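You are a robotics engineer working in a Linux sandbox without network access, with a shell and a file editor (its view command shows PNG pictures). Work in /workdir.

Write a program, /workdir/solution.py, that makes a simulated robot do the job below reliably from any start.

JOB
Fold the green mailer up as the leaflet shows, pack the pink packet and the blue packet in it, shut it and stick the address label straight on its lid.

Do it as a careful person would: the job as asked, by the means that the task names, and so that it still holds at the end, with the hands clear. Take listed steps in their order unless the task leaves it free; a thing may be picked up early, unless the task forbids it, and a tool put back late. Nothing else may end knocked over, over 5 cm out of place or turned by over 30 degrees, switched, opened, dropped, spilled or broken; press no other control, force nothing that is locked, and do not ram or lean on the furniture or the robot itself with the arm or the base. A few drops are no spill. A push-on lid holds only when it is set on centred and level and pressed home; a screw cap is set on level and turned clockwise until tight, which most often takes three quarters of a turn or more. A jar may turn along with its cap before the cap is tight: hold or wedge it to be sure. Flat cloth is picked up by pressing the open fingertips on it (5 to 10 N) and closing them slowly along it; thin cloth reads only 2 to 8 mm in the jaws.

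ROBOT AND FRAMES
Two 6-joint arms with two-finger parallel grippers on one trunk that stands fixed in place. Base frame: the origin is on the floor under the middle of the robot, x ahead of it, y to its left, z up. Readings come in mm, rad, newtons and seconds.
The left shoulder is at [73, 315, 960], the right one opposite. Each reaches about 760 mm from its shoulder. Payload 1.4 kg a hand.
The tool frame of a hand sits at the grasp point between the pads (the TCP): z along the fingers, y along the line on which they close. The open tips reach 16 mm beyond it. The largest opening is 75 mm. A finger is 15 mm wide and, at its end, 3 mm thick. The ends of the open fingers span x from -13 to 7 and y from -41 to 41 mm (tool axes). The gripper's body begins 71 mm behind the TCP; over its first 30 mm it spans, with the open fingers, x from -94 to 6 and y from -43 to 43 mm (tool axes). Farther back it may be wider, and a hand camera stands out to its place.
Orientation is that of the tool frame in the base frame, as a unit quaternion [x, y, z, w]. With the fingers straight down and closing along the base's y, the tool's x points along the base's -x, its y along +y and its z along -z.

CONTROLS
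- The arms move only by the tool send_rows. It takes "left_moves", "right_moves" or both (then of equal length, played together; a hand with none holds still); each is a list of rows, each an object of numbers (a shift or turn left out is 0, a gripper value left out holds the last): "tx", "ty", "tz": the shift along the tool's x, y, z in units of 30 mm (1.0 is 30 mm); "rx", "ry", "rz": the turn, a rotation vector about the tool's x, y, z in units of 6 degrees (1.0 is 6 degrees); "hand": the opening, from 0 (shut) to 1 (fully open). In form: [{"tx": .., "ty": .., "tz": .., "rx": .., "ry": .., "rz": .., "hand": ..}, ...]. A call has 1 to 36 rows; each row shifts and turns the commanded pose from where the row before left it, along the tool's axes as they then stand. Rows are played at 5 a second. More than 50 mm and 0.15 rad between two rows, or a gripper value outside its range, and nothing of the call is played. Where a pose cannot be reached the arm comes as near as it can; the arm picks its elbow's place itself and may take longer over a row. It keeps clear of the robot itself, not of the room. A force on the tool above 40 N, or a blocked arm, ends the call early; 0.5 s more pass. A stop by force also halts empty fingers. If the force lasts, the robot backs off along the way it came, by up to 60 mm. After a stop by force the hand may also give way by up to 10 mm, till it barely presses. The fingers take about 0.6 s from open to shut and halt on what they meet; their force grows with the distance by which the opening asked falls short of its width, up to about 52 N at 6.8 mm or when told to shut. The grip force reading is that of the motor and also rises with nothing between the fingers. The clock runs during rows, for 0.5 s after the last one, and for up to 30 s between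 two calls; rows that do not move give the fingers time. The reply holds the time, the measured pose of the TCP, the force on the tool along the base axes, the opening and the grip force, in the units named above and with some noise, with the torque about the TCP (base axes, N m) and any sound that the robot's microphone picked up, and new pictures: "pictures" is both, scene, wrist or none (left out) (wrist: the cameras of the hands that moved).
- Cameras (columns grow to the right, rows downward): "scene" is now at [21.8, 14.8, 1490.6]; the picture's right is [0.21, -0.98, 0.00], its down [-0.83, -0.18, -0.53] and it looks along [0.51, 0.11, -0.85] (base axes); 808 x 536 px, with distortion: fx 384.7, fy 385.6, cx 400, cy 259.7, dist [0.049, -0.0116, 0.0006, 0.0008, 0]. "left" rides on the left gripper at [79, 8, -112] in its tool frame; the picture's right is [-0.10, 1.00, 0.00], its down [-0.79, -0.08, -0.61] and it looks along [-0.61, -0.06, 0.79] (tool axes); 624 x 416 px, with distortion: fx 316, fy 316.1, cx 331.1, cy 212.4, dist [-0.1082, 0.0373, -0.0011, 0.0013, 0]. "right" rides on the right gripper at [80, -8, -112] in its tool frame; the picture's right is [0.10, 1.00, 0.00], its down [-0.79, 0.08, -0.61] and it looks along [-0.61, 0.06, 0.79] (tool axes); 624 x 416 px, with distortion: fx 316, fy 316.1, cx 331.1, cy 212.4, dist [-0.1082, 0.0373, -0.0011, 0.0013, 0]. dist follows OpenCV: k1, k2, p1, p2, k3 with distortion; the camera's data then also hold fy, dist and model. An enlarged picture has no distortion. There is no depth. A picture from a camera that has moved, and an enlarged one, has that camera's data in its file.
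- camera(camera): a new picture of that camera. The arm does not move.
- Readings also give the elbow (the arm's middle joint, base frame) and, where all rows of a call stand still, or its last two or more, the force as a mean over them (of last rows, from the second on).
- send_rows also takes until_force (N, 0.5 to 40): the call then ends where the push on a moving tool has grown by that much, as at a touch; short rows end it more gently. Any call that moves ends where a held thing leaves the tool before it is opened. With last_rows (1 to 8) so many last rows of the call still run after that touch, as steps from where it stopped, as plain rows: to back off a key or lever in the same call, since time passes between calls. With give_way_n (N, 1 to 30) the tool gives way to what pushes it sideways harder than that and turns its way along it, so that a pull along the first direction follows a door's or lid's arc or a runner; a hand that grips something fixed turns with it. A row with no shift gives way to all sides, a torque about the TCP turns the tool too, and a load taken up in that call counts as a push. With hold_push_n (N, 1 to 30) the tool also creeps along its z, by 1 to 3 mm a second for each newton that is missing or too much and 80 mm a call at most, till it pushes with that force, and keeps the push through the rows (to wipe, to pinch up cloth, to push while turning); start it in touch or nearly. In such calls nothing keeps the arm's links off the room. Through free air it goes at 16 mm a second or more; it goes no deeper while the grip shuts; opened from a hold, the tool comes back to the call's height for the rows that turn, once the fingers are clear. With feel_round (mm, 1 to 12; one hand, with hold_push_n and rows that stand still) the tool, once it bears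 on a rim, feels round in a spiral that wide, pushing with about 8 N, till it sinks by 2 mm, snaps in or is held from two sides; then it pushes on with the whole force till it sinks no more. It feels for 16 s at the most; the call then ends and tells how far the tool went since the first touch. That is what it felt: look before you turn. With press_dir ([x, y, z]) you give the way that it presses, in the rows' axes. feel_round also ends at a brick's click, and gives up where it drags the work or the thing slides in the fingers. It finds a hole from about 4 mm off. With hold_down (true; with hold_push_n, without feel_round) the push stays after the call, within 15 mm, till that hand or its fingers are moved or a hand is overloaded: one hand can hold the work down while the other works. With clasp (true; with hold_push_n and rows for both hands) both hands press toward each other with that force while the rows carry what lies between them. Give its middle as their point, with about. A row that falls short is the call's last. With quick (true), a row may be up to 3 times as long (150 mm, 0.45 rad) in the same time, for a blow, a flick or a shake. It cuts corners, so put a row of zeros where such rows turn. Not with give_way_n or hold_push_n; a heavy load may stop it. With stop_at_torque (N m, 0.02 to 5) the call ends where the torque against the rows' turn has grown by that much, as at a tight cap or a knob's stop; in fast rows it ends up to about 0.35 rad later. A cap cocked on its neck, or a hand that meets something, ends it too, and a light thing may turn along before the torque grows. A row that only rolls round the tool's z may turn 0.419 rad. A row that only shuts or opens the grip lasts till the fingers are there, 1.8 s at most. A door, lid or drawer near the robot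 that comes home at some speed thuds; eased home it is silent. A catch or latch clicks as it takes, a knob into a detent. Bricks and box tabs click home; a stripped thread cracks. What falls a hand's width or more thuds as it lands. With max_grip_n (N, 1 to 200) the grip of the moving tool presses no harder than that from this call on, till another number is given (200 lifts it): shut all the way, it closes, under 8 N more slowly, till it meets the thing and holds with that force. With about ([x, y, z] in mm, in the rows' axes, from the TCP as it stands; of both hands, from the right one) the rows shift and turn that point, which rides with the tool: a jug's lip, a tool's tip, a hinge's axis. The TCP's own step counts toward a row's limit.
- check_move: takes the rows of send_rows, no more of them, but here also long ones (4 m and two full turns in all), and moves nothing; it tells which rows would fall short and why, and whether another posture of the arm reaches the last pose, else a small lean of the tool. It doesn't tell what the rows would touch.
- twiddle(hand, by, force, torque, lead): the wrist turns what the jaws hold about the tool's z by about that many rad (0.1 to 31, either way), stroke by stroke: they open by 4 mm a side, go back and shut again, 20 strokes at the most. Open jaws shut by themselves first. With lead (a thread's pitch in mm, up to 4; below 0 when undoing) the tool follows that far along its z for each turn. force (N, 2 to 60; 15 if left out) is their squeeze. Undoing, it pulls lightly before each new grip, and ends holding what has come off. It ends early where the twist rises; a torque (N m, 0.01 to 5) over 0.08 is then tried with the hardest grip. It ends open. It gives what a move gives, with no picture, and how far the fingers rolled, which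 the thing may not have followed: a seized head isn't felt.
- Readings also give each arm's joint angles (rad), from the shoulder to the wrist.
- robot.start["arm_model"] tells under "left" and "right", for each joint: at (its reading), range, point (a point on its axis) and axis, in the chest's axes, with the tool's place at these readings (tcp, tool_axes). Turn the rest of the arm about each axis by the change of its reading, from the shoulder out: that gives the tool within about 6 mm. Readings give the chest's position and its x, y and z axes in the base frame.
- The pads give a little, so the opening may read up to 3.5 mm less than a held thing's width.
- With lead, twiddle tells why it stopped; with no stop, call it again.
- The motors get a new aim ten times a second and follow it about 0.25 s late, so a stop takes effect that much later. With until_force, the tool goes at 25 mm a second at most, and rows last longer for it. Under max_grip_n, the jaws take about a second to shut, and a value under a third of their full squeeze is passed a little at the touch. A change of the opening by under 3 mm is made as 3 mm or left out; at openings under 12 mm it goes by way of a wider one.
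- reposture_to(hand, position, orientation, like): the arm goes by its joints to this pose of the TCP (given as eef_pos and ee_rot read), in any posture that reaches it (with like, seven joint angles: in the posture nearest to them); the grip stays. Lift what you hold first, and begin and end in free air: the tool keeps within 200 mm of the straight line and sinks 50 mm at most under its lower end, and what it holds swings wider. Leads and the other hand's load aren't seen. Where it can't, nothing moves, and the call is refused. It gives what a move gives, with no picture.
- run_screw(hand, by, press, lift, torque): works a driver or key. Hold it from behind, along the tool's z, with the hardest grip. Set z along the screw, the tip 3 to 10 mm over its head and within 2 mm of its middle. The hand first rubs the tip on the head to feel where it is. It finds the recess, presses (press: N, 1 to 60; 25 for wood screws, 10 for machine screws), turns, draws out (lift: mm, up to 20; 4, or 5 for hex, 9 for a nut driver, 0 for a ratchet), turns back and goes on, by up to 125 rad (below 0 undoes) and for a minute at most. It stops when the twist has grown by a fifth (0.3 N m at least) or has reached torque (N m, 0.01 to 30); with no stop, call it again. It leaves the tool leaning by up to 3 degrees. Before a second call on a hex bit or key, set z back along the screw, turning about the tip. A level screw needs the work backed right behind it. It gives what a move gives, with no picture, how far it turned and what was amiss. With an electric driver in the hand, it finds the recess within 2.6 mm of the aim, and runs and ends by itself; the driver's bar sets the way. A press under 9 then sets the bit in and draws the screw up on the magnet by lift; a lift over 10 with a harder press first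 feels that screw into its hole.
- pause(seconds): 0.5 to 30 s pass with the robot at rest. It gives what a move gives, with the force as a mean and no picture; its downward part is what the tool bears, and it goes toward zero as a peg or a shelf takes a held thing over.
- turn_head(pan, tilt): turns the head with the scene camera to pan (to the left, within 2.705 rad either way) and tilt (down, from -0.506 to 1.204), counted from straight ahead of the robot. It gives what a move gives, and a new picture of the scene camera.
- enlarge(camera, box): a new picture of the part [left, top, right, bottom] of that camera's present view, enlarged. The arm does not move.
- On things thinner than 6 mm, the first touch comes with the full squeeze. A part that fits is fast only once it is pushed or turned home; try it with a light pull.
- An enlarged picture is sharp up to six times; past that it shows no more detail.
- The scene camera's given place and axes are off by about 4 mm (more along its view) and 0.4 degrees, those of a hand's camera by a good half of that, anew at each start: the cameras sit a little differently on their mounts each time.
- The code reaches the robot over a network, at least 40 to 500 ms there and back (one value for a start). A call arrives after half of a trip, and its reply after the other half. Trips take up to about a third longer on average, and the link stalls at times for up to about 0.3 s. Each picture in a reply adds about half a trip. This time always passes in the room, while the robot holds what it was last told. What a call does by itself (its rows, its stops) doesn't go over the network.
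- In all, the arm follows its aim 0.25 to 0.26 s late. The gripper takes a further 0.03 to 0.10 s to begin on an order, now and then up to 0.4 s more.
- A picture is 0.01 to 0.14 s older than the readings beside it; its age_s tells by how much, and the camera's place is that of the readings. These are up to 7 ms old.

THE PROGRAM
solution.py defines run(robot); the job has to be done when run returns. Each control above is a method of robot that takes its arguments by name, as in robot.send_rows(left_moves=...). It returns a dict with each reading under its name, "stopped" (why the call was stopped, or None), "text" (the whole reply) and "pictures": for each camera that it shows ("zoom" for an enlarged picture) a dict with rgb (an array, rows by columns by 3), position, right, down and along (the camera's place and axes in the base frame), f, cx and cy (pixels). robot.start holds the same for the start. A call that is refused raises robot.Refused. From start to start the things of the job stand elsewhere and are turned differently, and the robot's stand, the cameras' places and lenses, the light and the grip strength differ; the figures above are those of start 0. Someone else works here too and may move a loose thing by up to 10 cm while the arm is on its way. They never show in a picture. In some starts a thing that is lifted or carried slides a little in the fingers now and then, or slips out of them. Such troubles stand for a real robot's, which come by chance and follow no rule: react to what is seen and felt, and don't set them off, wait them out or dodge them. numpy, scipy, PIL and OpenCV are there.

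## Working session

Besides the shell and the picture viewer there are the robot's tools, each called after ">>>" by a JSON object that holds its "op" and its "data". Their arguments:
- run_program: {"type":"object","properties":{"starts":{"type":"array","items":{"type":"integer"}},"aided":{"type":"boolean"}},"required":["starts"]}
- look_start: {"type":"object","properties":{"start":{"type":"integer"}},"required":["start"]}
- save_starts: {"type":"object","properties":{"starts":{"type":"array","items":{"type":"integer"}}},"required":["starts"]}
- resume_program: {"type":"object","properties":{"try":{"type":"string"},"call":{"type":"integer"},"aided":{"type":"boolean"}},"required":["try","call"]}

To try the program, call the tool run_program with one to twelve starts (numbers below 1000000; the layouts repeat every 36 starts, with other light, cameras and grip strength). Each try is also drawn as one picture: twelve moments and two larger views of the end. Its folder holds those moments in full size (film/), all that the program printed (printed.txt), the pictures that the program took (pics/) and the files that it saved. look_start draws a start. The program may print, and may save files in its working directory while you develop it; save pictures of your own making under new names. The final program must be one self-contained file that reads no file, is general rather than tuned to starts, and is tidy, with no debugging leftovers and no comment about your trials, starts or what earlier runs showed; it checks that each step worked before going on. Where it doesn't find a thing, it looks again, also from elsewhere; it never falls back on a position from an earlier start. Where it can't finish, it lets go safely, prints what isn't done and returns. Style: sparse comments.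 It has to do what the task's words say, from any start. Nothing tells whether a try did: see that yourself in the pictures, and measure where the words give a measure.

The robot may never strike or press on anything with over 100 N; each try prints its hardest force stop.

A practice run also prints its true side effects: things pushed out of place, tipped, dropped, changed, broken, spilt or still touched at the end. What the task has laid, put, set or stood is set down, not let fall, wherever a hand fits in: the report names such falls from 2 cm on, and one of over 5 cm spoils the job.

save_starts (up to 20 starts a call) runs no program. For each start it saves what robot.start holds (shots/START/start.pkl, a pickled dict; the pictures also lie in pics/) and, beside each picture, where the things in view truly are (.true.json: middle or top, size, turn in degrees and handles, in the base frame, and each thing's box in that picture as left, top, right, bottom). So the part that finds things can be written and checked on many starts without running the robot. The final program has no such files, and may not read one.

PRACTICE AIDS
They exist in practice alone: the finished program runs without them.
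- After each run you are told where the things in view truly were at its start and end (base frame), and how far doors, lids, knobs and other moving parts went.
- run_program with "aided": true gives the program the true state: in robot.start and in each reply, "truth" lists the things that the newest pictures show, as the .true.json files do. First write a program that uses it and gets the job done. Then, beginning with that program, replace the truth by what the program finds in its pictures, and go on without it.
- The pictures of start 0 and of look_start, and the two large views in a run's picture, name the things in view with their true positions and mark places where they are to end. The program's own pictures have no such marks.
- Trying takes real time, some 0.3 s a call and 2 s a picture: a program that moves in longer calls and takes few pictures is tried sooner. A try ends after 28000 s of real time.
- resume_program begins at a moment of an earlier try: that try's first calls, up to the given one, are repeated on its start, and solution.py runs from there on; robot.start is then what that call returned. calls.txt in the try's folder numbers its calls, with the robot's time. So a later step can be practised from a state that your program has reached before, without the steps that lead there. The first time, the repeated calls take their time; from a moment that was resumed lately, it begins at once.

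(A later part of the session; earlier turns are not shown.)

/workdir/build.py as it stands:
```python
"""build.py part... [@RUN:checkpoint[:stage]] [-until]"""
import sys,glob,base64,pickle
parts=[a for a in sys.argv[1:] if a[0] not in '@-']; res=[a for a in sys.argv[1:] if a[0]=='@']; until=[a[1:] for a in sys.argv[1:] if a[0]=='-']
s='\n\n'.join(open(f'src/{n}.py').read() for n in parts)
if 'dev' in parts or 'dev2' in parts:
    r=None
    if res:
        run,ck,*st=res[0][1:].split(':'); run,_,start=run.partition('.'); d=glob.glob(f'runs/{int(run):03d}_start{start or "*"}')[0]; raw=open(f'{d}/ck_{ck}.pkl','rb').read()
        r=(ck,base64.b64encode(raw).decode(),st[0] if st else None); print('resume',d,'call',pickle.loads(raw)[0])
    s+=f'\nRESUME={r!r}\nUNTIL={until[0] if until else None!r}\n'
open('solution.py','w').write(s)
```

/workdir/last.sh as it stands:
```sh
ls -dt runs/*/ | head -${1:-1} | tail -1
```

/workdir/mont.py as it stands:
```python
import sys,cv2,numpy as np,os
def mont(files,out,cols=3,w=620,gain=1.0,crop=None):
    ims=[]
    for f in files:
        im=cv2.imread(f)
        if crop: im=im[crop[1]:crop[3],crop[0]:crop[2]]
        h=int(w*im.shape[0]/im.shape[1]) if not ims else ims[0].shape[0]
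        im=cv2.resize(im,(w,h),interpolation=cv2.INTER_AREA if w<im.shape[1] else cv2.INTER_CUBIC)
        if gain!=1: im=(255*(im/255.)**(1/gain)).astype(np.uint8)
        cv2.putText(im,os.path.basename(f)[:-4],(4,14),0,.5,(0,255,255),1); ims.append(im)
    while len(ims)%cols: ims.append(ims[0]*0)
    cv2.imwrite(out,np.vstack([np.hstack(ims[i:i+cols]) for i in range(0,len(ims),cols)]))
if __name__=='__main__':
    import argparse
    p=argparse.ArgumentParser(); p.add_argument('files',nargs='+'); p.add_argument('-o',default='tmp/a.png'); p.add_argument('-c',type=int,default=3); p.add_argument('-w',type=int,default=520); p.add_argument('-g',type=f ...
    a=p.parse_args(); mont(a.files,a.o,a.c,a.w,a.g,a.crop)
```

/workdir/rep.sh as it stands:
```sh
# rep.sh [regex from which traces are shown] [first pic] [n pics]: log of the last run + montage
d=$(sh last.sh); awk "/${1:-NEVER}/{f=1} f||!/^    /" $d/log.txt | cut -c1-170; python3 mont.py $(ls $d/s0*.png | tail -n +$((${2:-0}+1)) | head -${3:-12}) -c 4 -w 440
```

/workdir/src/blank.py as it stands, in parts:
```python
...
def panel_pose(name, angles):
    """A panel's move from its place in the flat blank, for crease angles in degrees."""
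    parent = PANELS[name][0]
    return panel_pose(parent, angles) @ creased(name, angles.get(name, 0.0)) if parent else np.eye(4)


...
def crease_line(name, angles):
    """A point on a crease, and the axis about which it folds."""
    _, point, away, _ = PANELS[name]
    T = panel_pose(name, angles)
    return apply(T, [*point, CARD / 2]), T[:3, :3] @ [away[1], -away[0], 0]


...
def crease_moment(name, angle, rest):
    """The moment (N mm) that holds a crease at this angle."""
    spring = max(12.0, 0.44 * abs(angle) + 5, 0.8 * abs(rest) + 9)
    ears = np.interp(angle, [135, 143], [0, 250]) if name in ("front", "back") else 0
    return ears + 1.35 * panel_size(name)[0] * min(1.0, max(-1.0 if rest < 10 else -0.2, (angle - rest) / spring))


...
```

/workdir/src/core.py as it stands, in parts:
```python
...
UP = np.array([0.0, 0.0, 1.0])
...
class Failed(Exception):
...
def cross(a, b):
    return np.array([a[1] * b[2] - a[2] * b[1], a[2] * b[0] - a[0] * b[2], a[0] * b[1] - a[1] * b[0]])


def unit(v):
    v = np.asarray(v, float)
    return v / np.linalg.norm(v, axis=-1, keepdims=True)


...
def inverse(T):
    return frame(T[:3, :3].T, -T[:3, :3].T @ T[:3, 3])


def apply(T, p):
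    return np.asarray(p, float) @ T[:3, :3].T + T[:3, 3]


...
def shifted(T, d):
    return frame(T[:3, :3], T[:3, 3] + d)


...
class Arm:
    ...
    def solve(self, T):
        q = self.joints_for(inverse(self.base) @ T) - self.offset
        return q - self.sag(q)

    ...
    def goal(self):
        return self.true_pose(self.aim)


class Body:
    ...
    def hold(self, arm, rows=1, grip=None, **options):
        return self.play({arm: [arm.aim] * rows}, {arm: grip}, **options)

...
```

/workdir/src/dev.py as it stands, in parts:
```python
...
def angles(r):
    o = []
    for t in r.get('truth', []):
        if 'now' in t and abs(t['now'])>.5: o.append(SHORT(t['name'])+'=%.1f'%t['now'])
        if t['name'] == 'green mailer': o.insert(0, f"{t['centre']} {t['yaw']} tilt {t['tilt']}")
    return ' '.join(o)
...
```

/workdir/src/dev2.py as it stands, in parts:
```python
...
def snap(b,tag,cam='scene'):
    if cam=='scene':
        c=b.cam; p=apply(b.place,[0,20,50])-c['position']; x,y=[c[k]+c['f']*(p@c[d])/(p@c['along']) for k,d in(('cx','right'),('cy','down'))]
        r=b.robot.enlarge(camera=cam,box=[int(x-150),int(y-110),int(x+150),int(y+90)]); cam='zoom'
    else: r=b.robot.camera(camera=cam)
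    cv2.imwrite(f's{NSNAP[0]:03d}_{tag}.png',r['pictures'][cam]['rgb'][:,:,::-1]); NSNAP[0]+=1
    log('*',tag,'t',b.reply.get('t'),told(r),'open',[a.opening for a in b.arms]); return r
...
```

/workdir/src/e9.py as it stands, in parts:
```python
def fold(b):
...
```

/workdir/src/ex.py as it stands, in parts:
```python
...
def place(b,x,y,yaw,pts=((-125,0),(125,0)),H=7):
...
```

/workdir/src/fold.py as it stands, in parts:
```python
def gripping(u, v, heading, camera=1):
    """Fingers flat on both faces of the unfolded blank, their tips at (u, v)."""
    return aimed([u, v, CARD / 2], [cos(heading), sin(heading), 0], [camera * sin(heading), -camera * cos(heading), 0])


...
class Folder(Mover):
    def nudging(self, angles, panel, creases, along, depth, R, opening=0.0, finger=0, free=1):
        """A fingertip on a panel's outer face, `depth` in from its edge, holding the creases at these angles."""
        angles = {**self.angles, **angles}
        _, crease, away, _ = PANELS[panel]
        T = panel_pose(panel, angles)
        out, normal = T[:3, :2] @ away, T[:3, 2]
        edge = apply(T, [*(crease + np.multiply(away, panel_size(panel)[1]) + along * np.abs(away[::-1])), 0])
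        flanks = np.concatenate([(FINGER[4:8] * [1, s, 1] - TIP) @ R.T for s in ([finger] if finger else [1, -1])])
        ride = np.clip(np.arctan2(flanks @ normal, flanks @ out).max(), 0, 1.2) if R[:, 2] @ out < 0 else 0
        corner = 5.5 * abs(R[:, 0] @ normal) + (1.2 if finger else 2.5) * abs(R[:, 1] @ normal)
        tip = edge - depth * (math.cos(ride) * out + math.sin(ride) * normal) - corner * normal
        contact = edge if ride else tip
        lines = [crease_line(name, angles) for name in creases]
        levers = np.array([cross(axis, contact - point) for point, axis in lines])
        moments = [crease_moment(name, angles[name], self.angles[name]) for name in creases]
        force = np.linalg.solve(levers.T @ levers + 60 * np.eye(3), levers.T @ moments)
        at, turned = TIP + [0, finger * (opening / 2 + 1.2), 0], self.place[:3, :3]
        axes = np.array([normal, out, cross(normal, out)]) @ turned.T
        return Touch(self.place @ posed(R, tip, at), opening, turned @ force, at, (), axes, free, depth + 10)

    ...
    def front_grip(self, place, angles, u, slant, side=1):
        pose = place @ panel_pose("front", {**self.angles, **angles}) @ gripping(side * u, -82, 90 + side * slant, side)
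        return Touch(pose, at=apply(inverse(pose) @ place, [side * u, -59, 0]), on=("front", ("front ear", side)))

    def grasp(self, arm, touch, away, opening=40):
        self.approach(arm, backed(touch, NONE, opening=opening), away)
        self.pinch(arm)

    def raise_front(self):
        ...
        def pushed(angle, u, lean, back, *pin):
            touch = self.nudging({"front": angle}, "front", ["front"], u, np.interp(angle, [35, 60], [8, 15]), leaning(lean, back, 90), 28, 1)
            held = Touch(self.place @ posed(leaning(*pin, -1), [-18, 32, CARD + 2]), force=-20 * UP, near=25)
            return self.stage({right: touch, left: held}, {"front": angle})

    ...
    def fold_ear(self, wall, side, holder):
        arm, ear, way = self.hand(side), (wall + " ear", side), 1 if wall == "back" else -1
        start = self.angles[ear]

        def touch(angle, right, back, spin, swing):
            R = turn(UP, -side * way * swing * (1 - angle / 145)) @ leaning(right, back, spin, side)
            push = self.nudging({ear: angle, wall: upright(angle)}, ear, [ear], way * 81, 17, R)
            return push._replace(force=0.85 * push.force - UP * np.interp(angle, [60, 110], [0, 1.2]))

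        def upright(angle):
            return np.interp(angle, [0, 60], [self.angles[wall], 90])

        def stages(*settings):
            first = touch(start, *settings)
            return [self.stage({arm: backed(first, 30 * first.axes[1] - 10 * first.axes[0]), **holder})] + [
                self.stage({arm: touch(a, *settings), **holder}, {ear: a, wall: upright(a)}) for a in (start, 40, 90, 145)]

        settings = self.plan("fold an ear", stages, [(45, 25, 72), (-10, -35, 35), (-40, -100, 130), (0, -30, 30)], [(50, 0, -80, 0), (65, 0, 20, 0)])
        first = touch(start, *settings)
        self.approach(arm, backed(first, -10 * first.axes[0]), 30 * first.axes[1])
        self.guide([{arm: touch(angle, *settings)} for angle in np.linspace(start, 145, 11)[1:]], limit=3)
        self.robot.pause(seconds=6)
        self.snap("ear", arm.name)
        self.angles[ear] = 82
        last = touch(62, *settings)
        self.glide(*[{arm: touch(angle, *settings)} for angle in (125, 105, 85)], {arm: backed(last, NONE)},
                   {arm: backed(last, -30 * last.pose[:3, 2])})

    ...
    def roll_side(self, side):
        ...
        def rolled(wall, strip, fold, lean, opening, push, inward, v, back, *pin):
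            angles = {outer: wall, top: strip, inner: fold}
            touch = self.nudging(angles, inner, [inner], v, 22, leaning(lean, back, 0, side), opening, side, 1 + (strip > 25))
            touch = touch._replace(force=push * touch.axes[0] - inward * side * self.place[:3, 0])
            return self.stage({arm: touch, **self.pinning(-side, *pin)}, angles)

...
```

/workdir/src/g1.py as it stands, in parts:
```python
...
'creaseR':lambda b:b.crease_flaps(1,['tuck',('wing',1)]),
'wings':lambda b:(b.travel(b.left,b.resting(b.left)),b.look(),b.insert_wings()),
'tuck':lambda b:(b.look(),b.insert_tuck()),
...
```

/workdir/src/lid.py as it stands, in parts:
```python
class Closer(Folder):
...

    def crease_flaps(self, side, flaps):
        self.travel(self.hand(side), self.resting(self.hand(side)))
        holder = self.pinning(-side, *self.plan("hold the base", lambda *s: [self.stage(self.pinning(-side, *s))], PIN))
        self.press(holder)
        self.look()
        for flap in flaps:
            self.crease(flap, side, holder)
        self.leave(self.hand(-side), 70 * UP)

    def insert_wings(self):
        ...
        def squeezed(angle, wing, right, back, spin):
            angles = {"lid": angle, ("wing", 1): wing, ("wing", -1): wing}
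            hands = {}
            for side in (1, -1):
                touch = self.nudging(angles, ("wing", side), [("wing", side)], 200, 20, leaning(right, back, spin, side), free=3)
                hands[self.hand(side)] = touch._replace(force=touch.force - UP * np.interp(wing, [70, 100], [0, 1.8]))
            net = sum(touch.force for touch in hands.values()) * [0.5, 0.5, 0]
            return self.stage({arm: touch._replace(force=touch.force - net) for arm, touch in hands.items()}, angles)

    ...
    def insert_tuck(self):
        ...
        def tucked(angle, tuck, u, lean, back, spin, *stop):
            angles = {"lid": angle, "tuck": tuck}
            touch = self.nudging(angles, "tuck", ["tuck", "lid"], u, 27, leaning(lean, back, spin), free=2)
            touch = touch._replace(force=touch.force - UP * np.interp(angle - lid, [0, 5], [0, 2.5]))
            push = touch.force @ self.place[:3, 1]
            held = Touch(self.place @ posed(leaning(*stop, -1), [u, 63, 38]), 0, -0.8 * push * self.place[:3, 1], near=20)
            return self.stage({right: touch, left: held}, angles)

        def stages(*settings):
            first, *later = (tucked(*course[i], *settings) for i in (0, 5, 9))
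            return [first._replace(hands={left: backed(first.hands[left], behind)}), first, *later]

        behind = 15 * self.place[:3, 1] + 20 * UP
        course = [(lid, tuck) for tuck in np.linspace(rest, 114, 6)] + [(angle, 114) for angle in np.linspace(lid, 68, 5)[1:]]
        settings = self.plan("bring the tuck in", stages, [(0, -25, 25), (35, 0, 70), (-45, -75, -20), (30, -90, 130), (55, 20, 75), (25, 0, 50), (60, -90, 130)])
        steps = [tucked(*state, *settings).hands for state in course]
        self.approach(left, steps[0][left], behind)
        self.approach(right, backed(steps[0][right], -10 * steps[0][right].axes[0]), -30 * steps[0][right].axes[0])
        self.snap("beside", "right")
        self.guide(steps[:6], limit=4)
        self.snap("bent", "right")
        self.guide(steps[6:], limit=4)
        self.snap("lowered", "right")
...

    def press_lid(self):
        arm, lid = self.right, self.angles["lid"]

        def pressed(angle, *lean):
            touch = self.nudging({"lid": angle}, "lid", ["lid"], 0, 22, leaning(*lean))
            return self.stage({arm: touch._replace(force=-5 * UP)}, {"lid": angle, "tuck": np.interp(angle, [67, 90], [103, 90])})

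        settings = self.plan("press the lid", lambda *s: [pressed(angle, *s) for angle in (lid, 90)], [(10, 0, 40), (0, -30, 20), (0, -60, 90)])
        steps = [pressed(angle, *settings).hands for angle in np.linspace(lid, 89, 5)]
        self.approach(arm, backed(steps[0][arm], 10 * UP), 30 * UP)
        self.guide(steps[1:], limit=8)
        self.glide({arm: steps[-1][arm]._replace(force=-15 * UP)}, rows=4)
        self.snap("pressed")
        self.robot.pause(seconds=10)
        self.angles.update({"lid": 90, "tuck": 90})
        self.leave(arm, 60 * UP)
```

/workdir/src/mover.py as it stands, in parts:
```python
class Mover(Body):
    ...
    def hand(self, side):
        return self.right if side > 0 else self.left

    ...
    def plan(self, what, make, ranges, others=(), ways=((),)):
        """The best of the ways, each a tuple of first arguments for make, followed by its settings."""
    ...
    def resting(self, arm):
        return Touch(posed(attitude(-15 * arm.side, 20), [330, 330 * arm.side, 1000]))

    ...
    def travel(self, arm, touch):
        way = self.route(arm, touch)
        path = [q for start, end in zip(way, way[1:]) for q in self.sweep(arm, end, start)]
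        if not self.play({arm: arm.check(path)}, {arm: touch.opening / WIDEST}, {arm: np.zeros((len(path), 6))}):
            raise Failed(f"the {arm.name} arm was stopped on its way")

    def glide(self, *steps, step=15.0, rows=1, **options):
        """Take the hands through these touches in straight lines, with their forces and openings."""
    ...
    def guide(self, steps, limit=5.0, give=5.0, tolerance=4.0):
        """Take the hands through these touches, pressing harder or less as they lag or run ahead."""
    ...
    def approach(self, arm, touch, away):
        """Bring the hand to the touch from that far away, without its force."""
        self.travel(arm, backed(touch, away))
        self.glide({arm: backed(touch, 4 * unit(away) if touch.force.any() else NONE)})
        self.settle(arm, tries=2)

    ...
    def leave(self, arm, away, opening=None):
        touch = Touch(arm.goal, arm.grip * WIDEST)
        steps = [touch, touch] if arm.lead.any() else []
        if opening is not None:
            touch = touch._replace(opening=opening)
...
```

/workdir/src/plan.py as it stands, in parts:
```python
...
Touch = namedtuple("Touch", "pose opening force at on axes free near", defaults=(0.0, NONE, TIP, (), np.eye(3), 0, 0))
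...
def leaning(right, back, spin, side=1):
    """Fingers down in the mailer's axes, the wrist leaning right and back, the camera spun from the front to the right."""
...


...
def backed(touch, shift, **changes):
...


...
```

View /workdir/tmp/a.png

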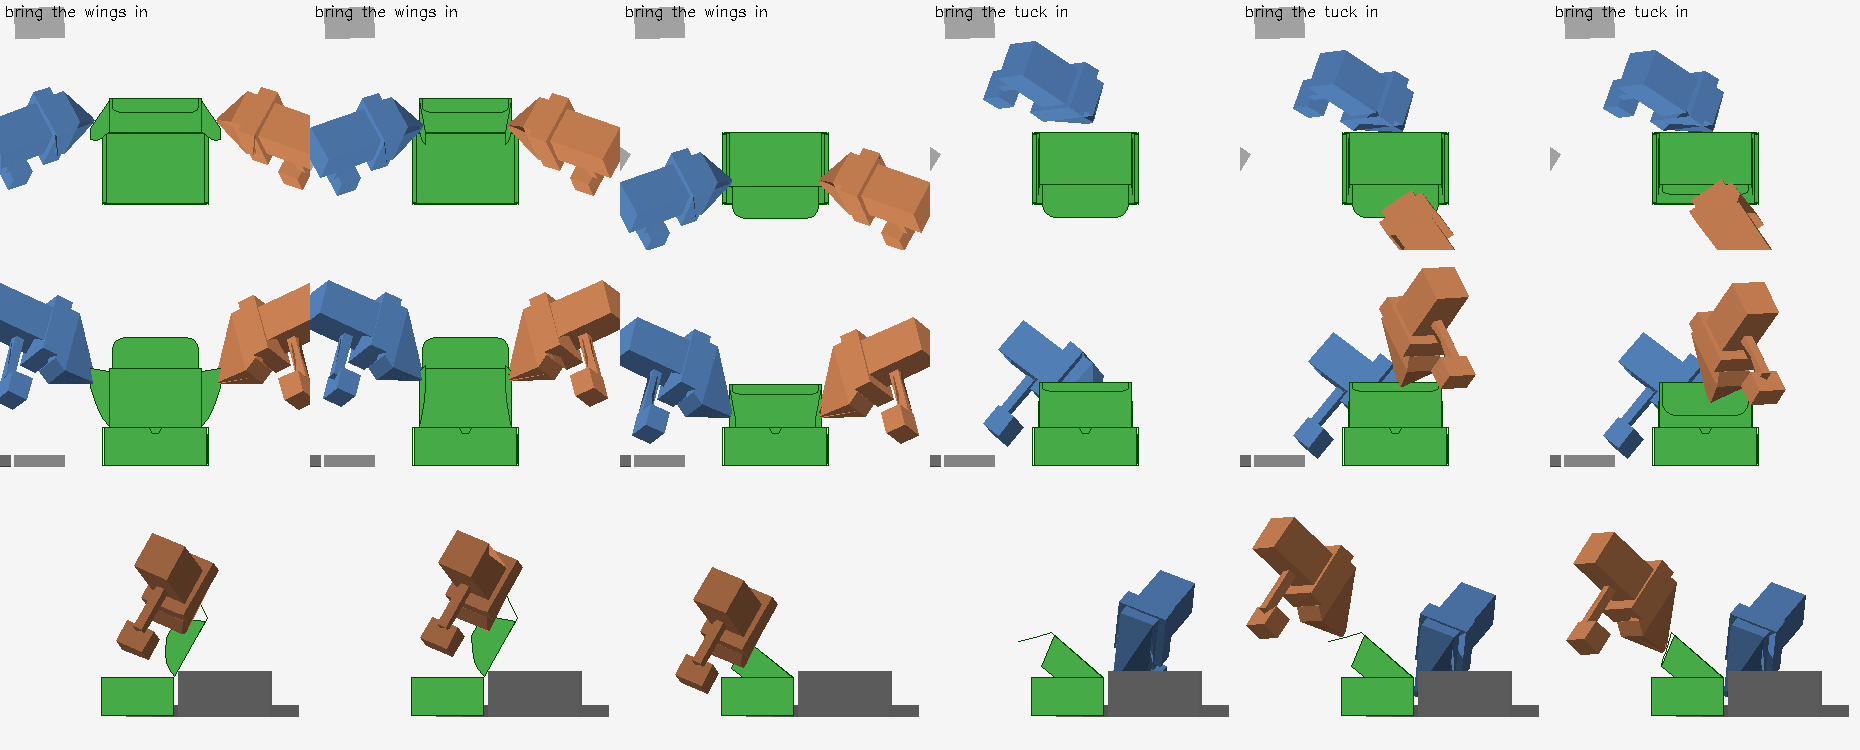

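```bash
cd /workdir && python3 - <<'EOF'
s=open('/workdir/src/fold.py').read()
s=s.replace('''    def nudging(self, angles, panel, creases, along, depth, R, opening=0.0, finger=0, free=1):
        """A fingertip on a panel's outer face, `depth` in from its edge, holding the creases at these angles."""''','''    def nudging(self, angles, panel, along, depth, R, opening=0.0, finger=0, free=1, moments=None):
        """A fingertip on a panel's outer face, `depth` in from its edge, holding its crease at that angle."""''')
s=s.replace('''        lines = [crease_line(name, angles) for name in creases]
        levers = np.array([cross(axis, contact - point) for point, axis in lines])
        moments = [crease_moment(name, angles[name], self.angles[name]) for name in creases]
        force = np.linalg.solve(levers.T @ levers + 60 * np.eye(3), levers.T @ moments)
''','''        moments = {panel: crease_moment(panel, angles[panel], self.angles[panel]), **(moments or {})}
        levers = np.array([cross(axis, contact - point) for point, axis in (crease_line(name, angles) for name in moments)])
        force = np.linalg.solve(levers.T @ levers + 60 * np.eye(3), levers.T @ list(moments.values()))
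''')
s=s.replace('"front", ["front"], u','"front", u').replace('ear, [ear], way','ear, way').replace('inner, [inner], v','inner, v')
open('/workdir/src/fold.py','w').write(s)
s=open('/workdir/src/lid.py').read()
s=s.replace('[("wing", side)], 200','200').replace('"lid", ["lid"], 0','"lid", 0')
s=s.replace('''            touch = self.nudging(angles, "tuck", ["tuck", "lid"], u, 27, leaning(lean, back, spin), free=2)
            touch = touch._replace(force=touch.force - UP * np.interp(angle - lid, [0, 5], [0, 2.5]))
''','''            closing = {"lid": np.interp(tuck + 10 * (angle - lid), [rest, 80, 114, 150], [50, 220, 200, 330])}
            touch = self.nudging(angles, "tuck", u, 25, leaning(lean, back, spin), free=2, moments=closing)
''')
s=s.replace("(35, 0, 70), (-45, -75, -20), (30, -90, 130), (55","(35, 0, 70), (-55, -75, -45), (60, -90, 130), (55")
open('/workdir/src/lid.py','w').write(s)
EOF
python3 build.py core blank shape plan mover fold lid dev2 cal25 g1 @55:end:creaseL && python3 dry.py bring 2>&1 | grep 'tuck in'
```

```text
resume runs/055_start25 call 351
plan bring the tuck in [ -7.1  32.7 -45.4  59.5  50.8  27.3  84.3] {'left joints': (8, 0), 'right room': (11, 1), 'left fingers': (8, 3)}
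```

>>> {"op": "resume_program", "data": {"try": "runs/055_start25", "call": 351, "aided": true}}

```text
start 25: the program ran to its end; ended at 730 s after 99 calls; force stops 0; side effects: order box on the floor; picture: runs/056_start25/film.png
truly, at the start (base frame, mm): green mailer middle [390.0, -9.0, 742.0], turned -90.0 degrees; pink packet middle [367.0, 291.0, 749.0], turned -114.0 degrees; green mailer inside top [394.0, -9.0, 743.0], turned -90.0 degrees; blue packet middle [596.0, 221.0, 749.0], turned 99.0 degrees; address label middle [543.0, -362.0, 815.0], turned -86.0 degrees; green mailer right front ear middle [301.0, -120.0, 742.0], turned to -0.0 degrees (shut 90.0, open 0.0); green mailer right outer wall middle [390.0, -129.0, 742.0], turned to 0.0 degrees (shut 90.0, open 0.0); green mailer right wall top middle [390.0, -163.0, 742.0], turned to -0.0 degrees (shut 90.0, open 0.0); green mailer right inner wall middle [390.0, -198.0, 742.0], turned to -0.0 degrees (shut 90.0, open 0.0); green mailer front wall middle [300.0, -9.0, 742.0], turned to -0.0 degrees (shut 90.0, open 0.0); green mailer left front ear middle [301.0, 102.0, 742.0], turned to 0.0 degrees (shut 90.0, open 0.0); green mailer right back ear middle [479.0, -120.0, 742.0], turned to -0.0 degrees (shut 90.0, open 0.0); green mailer left wall top middle [390.0, 146.0, 742.0], turned to -0.0 degrees (shut 90.0, open 0.0); green mailer left outer wall middle [390.0, 111.0, 742.0], turned to 0.0 degrees (shut 90.0, open 0.0); green mailer left inner wall middle [390.0, 181.0, 742.0], turned to -0.0 degrees (shut 90.0, open 0.0); green mailer back wall middle [481.0, -8.0, 742.0], turned to -0.1 degrees (shut 90.0, open 0.0)
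truly, at the end (base frame, mm): green mailer middle [274.0, 104.0, 57.0], turned -106.0 degrees; pink packet middle [367.0, 291.0, 749.0], turned -114.0 degrees; blue packet middle [595.0, 222.0, 749.0], turned 98.0 degrees; address label middle [543.0, -362.0, 815.0], turned -86.0 degrees; label feeder middle [580.0, -359.0, 777.0], turned -86.0 degrees
truly, parts that move: green mailer right front ear turns from 90 (shut) to 0 (open) degrees: -0 at the start, -0 to 90.1 on the way, 89.5 at the end; green mailer right outer wall turns from 90 (shut) to 0 (open) degrees: 0 at the start, 0 to 90.4 on the way, 89.6 at the end; green mailer right wall top turns from 90 (shut) to 0 (open) degrees: -0 at the start, -0 to 92.9 on the way, 92.7 at the end; green mailer right inner wall turns from 90 (shut) to 0 (open) degrees: -0 at the start, -0 to 105.4 on the way, 86.6 at the end; green mailer front wall turns from 90 (shut) to 0 (open) degrees: -0 at the start, -0 to 90.4 on the way, 89.7 at the end; green mailer left front ear turns from 90 (shut) to 0 (open) degrees: 0 at the start, 0 to 90 on the way, 89.5 at the end; green mailer right back ear turns from 90 (shut) to 0 (open) degrees: -0 at the start, -0 to 97.3 on the way, 89.5 at the end; green mailer left wall top turns from 90 (shut) to 0 (open) degrees: -0 at the start, -0 to 89.7 on the way, 89.5 at the end
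```

```bash
cd /workdir && sh rep.sh NEVER 0 20
```

```text
plan hold the base [20. 35.  0. 90.] {'right card': (10, 0)}
* look t 592.4 green [379, 0, 741] -83 tilt 0 Lbe=90 Lfe=90 Li=90 Lo=90 Rbe=90 Rfe=90 Ri=86 Ro=90 Rt=93 back=89 front=90 open [0.0, 0.0]
plan crease a flap of the lid [ -1.  102.9 190.   28.2  -0.7   4.4] {'right card': (10, 0)}
* twisted t 605.9 green [379, 0, 741] -83 tilt 0 Lt=90 Lw=101 Rbe=90 Rfe=90 Ri=86 Ro=90 Rt=93 back=89 front=90 lid=-30 open [2.2, 0.0]
== ck creaseR call 368 t 616.7 real 277
plan hold the base [18.5 34.2 -3.5 90.9] {'left card': (11, 0)}
* look t 628.6 green [379, 0, 741] -83 tilt 0 Lbe=90 Lfe=90 Li=90 Lo=90 Lt=90 Rbe=90 Rfe=90 Ri=86 Ro=90 back=90 front=90 open [0.0, 0.0]
plan crease a flap of the lid [ -1.   22.3 266.5  26.1  -0.1  24.2] {'left card': (11, 0)}
* twisted t 642.1 green [379, 0, 741] -83 tilt 0 Lbe=90 Lfe=90 Li=90 Lo=90 Lt=90 Ri=86 back=89 front=90 lid=-30 tuck=102 open [0.0, 2.2]
plan crease a flap of the lid [ -1.  106.8 177.5  18.2  -5.5  10.8] {'right joints': (9, 0), 'left card': (11, 0), 'right fingers': (9, 4), 'hands': (8, 4)}
* twisted t 662.9 green [380, 0, 741] -83 tilt 0 Lbe=90 Lfe=90 Li=90 Lo=90 Lt=90 Rt=93 Rw=102 back=89 front=90 lid=-34 tuck=57 open [0.0, 2.2]
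== ck wings call 396 t 673.7 real 388
* look t 677.2 green [380, 0, 741] -83 tilt 0 Lw=57 Rbe=90 Rfe=90 Ri=86 Ro=90 Rt=93 Rw=57 back=89 front=90 lid=-32 tuck=57 open [0.0, 24.1]
plan bring the wings in [ 73.1 -16.6  83.9] {}
* beside t 689.2 green [380, 0, 741] -83 tilt 0 Lbe=90 Lo=90 Lt=90 Lw=57 Rbe=90 Ri=86 Ro=90 Rt=93 Rw=57 lid=-32 tuck=57 open [0.0, 0.0]
* squeezed t 699.9 green [346, -7, 743] -83 tilt 1 Lbe=90 Lt=90 Lw=58 Rbe=90 Ri=86 Ro=90 Rt=93 Rw=57 back=90 lid=-31 tuck=57 open [0.0, 0.0]
* half t 716.9 green [277, -19, 743] -83 tilt 1 Lbe=90 Li=90 Lo=90 Lt=90 Lw=59 Rbe=90 Rt=93 Rw=58 back=91 lid=-34 tuck=57 open [0.0, 0.0]
!! 719.0 heard: thud
!! 719.8 heard: thud
* in t 725.5 green [274, 104, 57] -106 tilt 73 open [0.0, 0.0]
== ck tuck call 448 t 728.0 real 502
* look t 728.0 green [274, 104, 57] -106 tilt 73 open [0.0, 0.0]
plan bring the tuck in [  0.9   6.4 -45.7  16.3  50.4  24.   87.1] {'left joints': (6, 0), 'right room': (-55, 1), 'left fingers': (2, 1), 'commands': (10, 2), 'right fin
FAILED there is no room to bring the tuck in
* failed t 728.0 green [274, 104, 57] -106 tilt 73 open [0.0, 0.0]
== ck end call 450 t 728.0 real 506
```

View /workdir/tmp/a.png

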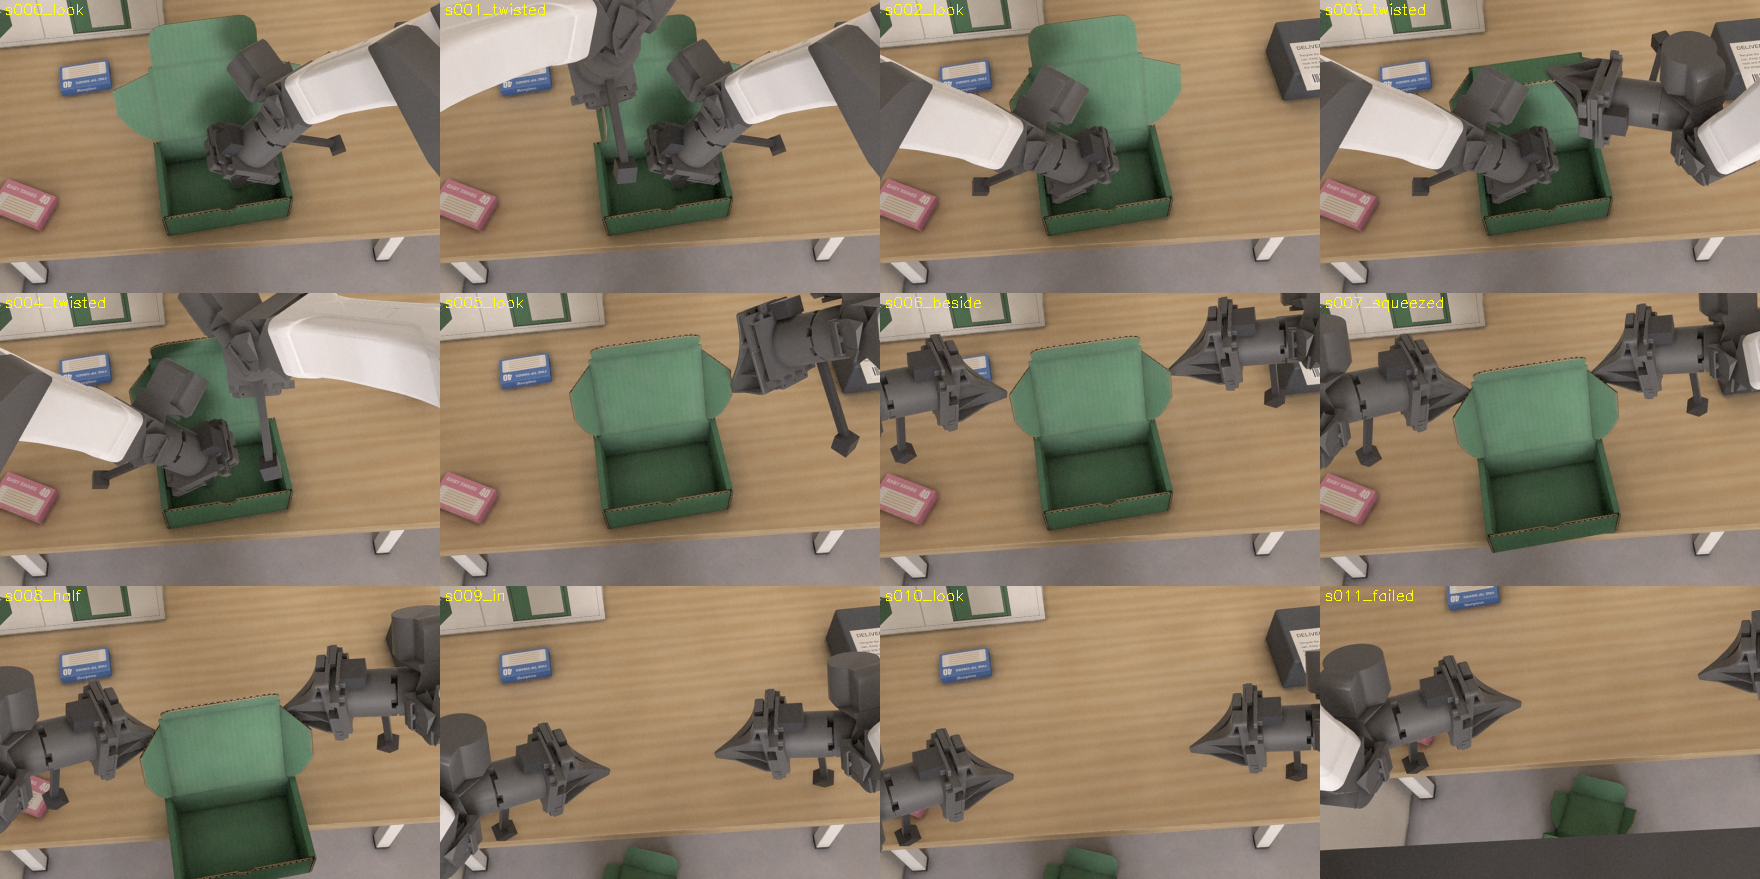

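```bash
cd /workdir && awk '/beside/{f=1} /half/{f=0} f' runs/056_start25/log.txt | cut -c1-150 | head -40
```

```text
* beside t 689.2 green [380, 0, 741] -83 tilt 0 Lbe=90 Lo=90 Lt=90 Lw=57 Rbe=90 Ri=86 Ro=90 Rt=93 Rw=57 lid=-32 tuck=57 open [0.0, 0.0]
    r miss [1.2 0.6 0.4] F [0. 0. 0.] extra [0.2 0.2 0.1] read [1.6 1.6 0.6]
    l miss [ 1.9  0.8 -0.3] F [0. 0. 0.] extra [ 0.3  0.2 -0.1] read [0.8 2.4 0.3]
    r miss [0.  0.8 0.6] F [ 0.5 -0.1  0.1] extra [0.1 0.5 0.2] read [ 2.6  1.5 -0.4]
    l miss [-1.2 -0.4  0.5] F [ 0.5 -0.1 -0.1] extra [0.1 0.2 0. ] read [ 0.7  0.  -0.3]
    r miss [-4.  -1.4  2.1] F [ 1.5 -0.4 -0.2] extra [-0.8  0.6  0.4] read [ 1.7  2.1 -0.9]
    l miss [-1.5 -1.  -1.8] F [ 1.5 -0.4  0.2] extra [-0.3  0.1 -0.2] read [ 0.5  1.5 -0.2]
    r miss [-2.1 -1.4  1.8] F [ 1.5 -0.4 -0.2] extra [-1.1  0.4  0.6] read [0.2 1.6 0.3]
    l miss [-1.9 -1.  -0.8] F [ 1.5 -0.4  0.2] extra [-0.7  0.1 -0.3] read [1.  0.9 0.1]
    r miss [0.7 0.9 2.9] F [ 2.5 -0.6 -0.9] extra [-1.1  0.6  1.1] read [ 2.   3.4 -1.2]
    l miss [ 0.4 -0.4 -1.9] F [ 2.5 -0.6  0.9] extra [-0.6  0.  -0.6] read [ 1.1 -0.5 -0.4]
    r miss [7.2 5.6 5. ] F [ 3.5 -0.4 -1.7] extra [0.8 1.2 1.8] read [3.4 0.6 0.2]
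    l miss [ 5.3  7.7 -2. ] F [ 3.5 -0.4  1.7] extra [ 0.5  1.2 -0.8] read [ 4.7  0.7 -0.3]
    r miss [6.8 5.9 3.7] F [ 3.5 -0.4 -1.7] extra [2.5 1.8 2.3] read [6.5 1.3 0.8]
    l miss [ 5.2  8.6 -1.6] F [ 3.5 -0.4  1.7] extra [ 1.4  2.5 -1. ] read [7.  1.7 0.8]
    r miss [6.2 6.  3.1] F [ 3.5 -0.4 -1.7] extra [2.5 2.5 2.5] read [8.9 2.3 0.5]
    l miss [ 4.6  7.9 -2.1] F [ 3.5 -0.4  1.7] extra [ 2.2  2.5 -1.3] read [ 9.3  2.1 -0. ]
    r miss [5.9 6.6 1. ] F [ 3.5 -0.4 -1.7] extra [2.5 2.5 2.5] read [8.4 3.4 1. ]
    l miss [ 4.6  8.6 -1.5] F [ 3.5 -0.4  1.7] extra [ 2.5  2.5 -1.6] read [8.5 3.4 0.2]
    r miss [5.9 7.  1.8] F [ 3.5 -0.4 -1.7] extra [2.5 2.5 2.5] read [ 8.2  1.9 -0.3]
    l miss [ 4.7  8.6 -1.7] F [ 3.5 -0.4  1.7] extra [ 2.5  2.5 -1.8] read [ 9.4  0.7 -0.4]
    r miss [5.9 6.6 1. ] F [ 3.5 -0.4 -1.7] extra [2.5 2.5 2.5] read [8.5 2.  0.2]
    l miss [ 5.1  9.  -1.1] F [ 3.5 -0.4  1.7] extra [ 2.5  2.5 -2. ] read [ 9.7  1.1 -1.1]
* squeezed t 699.9 green [346, -7, 743] -83 tilt 1 Lbe=90 Lt=90 Lw=58 Rbe=90 Ri=86 Ro=90 Rt=93 Rw=57 back=90 lid=-31 tuck=57 open [0.0, 0.0]
    r miss [7.3 7.4 8.4] F [ 3.4 -0.1 -1.8] extra [1.5 1.1 1.2] read [ 5.3  1.7 -1.3]
    l miss [ 4.7  6.8 -8.5] F [ 3.4 -0.1  1.8] extra [ 0.4  1.4 -1.3] read [3.9 2.2 0. ]
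    r miss [6.9 7.1 7.6] F [ 3.4 -0.1 -1.8] extra [2.5 2.2 2.4] read [ 5.4  1.4 -1.1]
    l miss [ 5.7  4.7 -8.6] F [ 3.4 -0.1  1.8] extra [ 1.4  2.2 -2.3] read [5.7 0.7 0.4]
    r miss [7.1 6.8 1.8] F [ 3.4 -0.1 -1.8] extra [2.5 2.5 2.5] read [9.  2.2 0.5]
    l miss [ 5.6  4.2 -4.4] F [ 3.4 -0.1  1.8] extra [ 2.5  2.5 -2.5] read [8.8 3.  0.7]
    r miss [ 6.3  8.4 -0.7] F [ 3.4  0.3 -1.8] extra [2.5 2.5 2.4] read [7.6 2.8 2. ]
    l miss [ 5.4  3.3 -2.5] F [3.4 0.3 1.8] extra [ 2.5  2.5 -2.5] read [ 7.9  3.6 -0. ]
    r miss [ 6.3  8.4 -0.8] F [ 3.4  0.3 -1.8] extra [2.5 2.5 2.3] read [8.1 3.8 0.3]
    l miss [ 5.4  3.3 -2.5] F [3.4 0.3 1.8] extra [ 2.5  2.5 -2.5] read [ 8.3  4.2 -1.4]
    r miss [ 6.3  8.4 -0.8] F [ 3.4  0.3 -1.8] extra [2.5 2.5 2.2] read [8.6 4.2 0.4]
    l miss [ 5.4  3.3 -2.5] F [3.4 0.3 1.8] extra [ 2.5  2.5 -2.5] read [ 7.5  3.1 -0.9]
    r miss [ 6.5  8.7 -0. ] F [ 3.3  0.6 -1.8] extra [2.5 2.5 2.2] read [ 8.4  4.1 -0.2]
    l miss [ 4.6  1.2 -2. ] F [3.3 0.6 1.8] extra [ 2.5  2.5 -2.3] read [9.5 3.5 0.9]
    r miss [ 6.5  8.7 -0.1] F [ 3.3  0.6 -1.8] extra [2.5 2.5 2.1] read [8.6 3.4 0.4]
    l miss [ 4.4  0.5 -0.9] F [3.3 0.6 1.8] extra [ 2.5  2.3 -1.9] read [ 7.5  4.6 -0.4]
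```

```bash
cd /workdir
python3 - <<'EOF'
s=open('/workdir/src/lid.py').read()
a=s.index("    def crease_flaps("); c=s.index("    def press_lid(")
s=s[:a]+'''    def hold_front(self, side):
        arm = self.hand(side)
        self.travel(self.hand(-side), self.resting(self.hand(-side)))
        self.look()
        settings = self.plan("hold the box", lambda *s: [self.stage({arm: self.front_grip(self.place, {}, *s, side)})], [(10, -20, 40), (30, 0, 45)])
        grip = self.front_grip(self.place, {}, *settings, side)._replace(force=-6 * UP)
        self.grasp(arm, grip, -50 * grip.pose[:3, 2], 30)
        self.glide({arm: grip}, rows=3)
        return {arm: grip}

    def let_go(self, arm):
        self.leave(arm, -50 * arm.goal[:3, 2], 24)

    def clamping(self, side, lid, u, v, slant):
        """The hand shut on the lid and a wing that is folded onto it."""
        angles = {**self.angles, "lid": lid, ("wing", side): 176}
        pose = self.place @ panel_pose("lid", angles) @ shifted(gripping(side * u, v, 90 + side * (90 + slant), -side), 2 * UP)
        return self.stage({self.hand(side): Touch(pose, on=("lid", ("wing", side)))}, angles)

    def flatten_wing(self, side, holder, swing):
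        """Fold a creased wing right onto the lid, so that it stays past the square."""
        arm, lid = self.hand(side), self.angles["lid"]

        def stages(*grip):
            out = []
            for angle, opening, others in ((lid, 64, holder), (lid + swing, 14, {})):
                stage = self.clamping(side, angle, *grip)
                out += [stage._replace(hands={arm: backed(stage.hands[arm], k * aside, opening=opening), **others}) for k in (0, 1)]
            return out

        aside = 68 * side * self.place[:3, 0]
        grip = self.plan("flatten a wing", stages, [(44, 38, 48), (190, 172, 200), (0, -30, 30)])
        wide = self.clamping(side, lid, *grip).hands[arm]._replace(opening=64)
        self.travel(arm, backed(wide, aside))
        self.glide({arm: backed(wide, 0.8 * aside)}, {arm: backed(wide, 0.4 * aside, force=-3.5 * unit(aside))},
                   {arm: wide._replace(force=-2 * unit(aside))}, step=7)
        self.snap("pushed")
        self.hold(arm, 1, 0)
        self.glide({arm: wide._replace(opening=0)}, rows=2)
        self.snap("flat")
        if not 4 < arm.opening < 12:
            raise Failed("a wing did not fold")
        self.angles["wing", side] = 100
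        return grip

    def insert_wings(self):
        left, right = self.arms
        holder = self.hold_front(1)
        self.flatten_wing(-1, holder, 0)
        self.robot.pause(seconds=2)
        self.leave(left, -68 * self.place[:3, 0], 50)
        self.let_go(right)
        holder = self.hold_front(-1)
        lid = self.angles["lid"]
        grip = self.flatten_wing(1, holder, 52 - lid)
        self.let_go(left)
        self.travel(left, self.resting(left))
        hinge = apply(inverse(right.goal) @ self.place, [40, 0, 64])
        self.glide(*[{right: self.clamping(1, angle, *grip).hands[right]._replace(force=-2.5 * UP)} for angle in np.linspace(lid, 52, 12)])
        self.snap("swung")
        self.robot.pause(seconds=4)
        self.glide(*[self.clamping(1, angle, *grip).hands for angle in (45, 38, 30)])
        self.leave(right, 68 * self.place[:3, 0], 16)
        self.angles["lid"] = 28

    def insert_tuck(self):
        """Lower the lid with the left hand while the right one bends the tuck in behind the front wall."""
        left, right = self.arms
        lid, rest = self.angles["lid"], self.angles["tuck"]

        def tucked(angle, tuck, u, lean, back, spin, *upper):
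            angles = {"lid": angle, "tuck": tuck}
            touch = self.nudging(angles, "tuck", u, 24, leaning(lean, back, spin))
            point, axis = crease_line("lid", {**self.angles, **angles})
            helps = cross(apply(touch.pose, touch.at) - apply(self.place, point), touch.force) @ self.place[:3, :3] @ axis
            closing = {"lid": crease_moment("lid", angle, lid) - helps}
            return self.stage({right: touch, left: self.nudging(angles, "lid", u - 15, 66, leaning(*upper, -1), moments=closing)}, angles)

        def stages(*settings):
            first = tucked(lid, rest, *settings)
            top = first.hands[left]
            return [first._replace(hands={left: backed(top, -k * top.axes[0])}) for k in (0, 30)] + [tucked(*course[i], *settings) for i in (0, 5, 9)]

        course = [(51, tuck) for tuck in np.linspace(rest, 114, 6)] + [(angle, 114) for angle in (56, 60, 64, 68)]
        settings = self.plan("bring the tuck in", stages, [(5, -20, 25), (35, 0, 70), (-55, -75, -45), (60, -90, 130), (45, 10, 70), (20, 0, 50), (60, -90, 130)])
        lowering = [{left: tucked(angle, rest, *settings).hands[left]} for angle in np.linspace(lid, 51, 4)]
        steps = [tucked(*state, *settings).hands for state in course]
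        for arm, touches in ((left, lowering), (right, steps[:6])):
            first = touches[0][arm]
            self.approach(arm, backed(first, -8 * first.axes[0]), -22 * first.axes[0])
            self.guide(touches, limit=3)
            self.snap("pushed")
        self.snap("bent", "right")
        self.guide(steps[6:], limit=4)
        self.snap("lowered", "right")
        self.angles.update({"lid": 67, "tuck": 103})
        self.leave(right, 10 * UP - 30 * self.place[:3, 1])
        self.snap("free", "right")
        self.travel(right, self.resting(right))
        self.guide([{left: self.nudging({"lid": angle}, "lid", settings[0] - 15, 66, leaning(*settings[4:], -1), moments={"lid": 300})} for angle in (74, 80, 86)], limit=6)
        self.snap("down")
        self.leave(left, 60 * UP)
        self.travel(left, self.resting(left))

'''+s[c:]
open('/workdir/src/lid.py','w').write(s)
s=open('/workdir/src/g1.py').read()
s=s.replace("(b.travel(b.left,b.resting(b.left)),b.look(),b.insert_wings())","b.insert_wings()")
open('/workdir/src/g1.py','w').write(s)
EOF
python3 build.py core blank shape plan mover fold lid dev2 cal25 g1 @56:wings && python3 dry.py bring 2>&1 | grep -v '^  [ F]*[~F]'
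```

```text
resume runs/056_start25 call 396
plan hold the box [10. 30.] {}
plan flatten a wing [ 48.  172.   13.3] {'left joints': (4, 1), 'left fingers': (7, 2)}
Traceback (most recent call last):
sol.Failed: a wing did not fold
```

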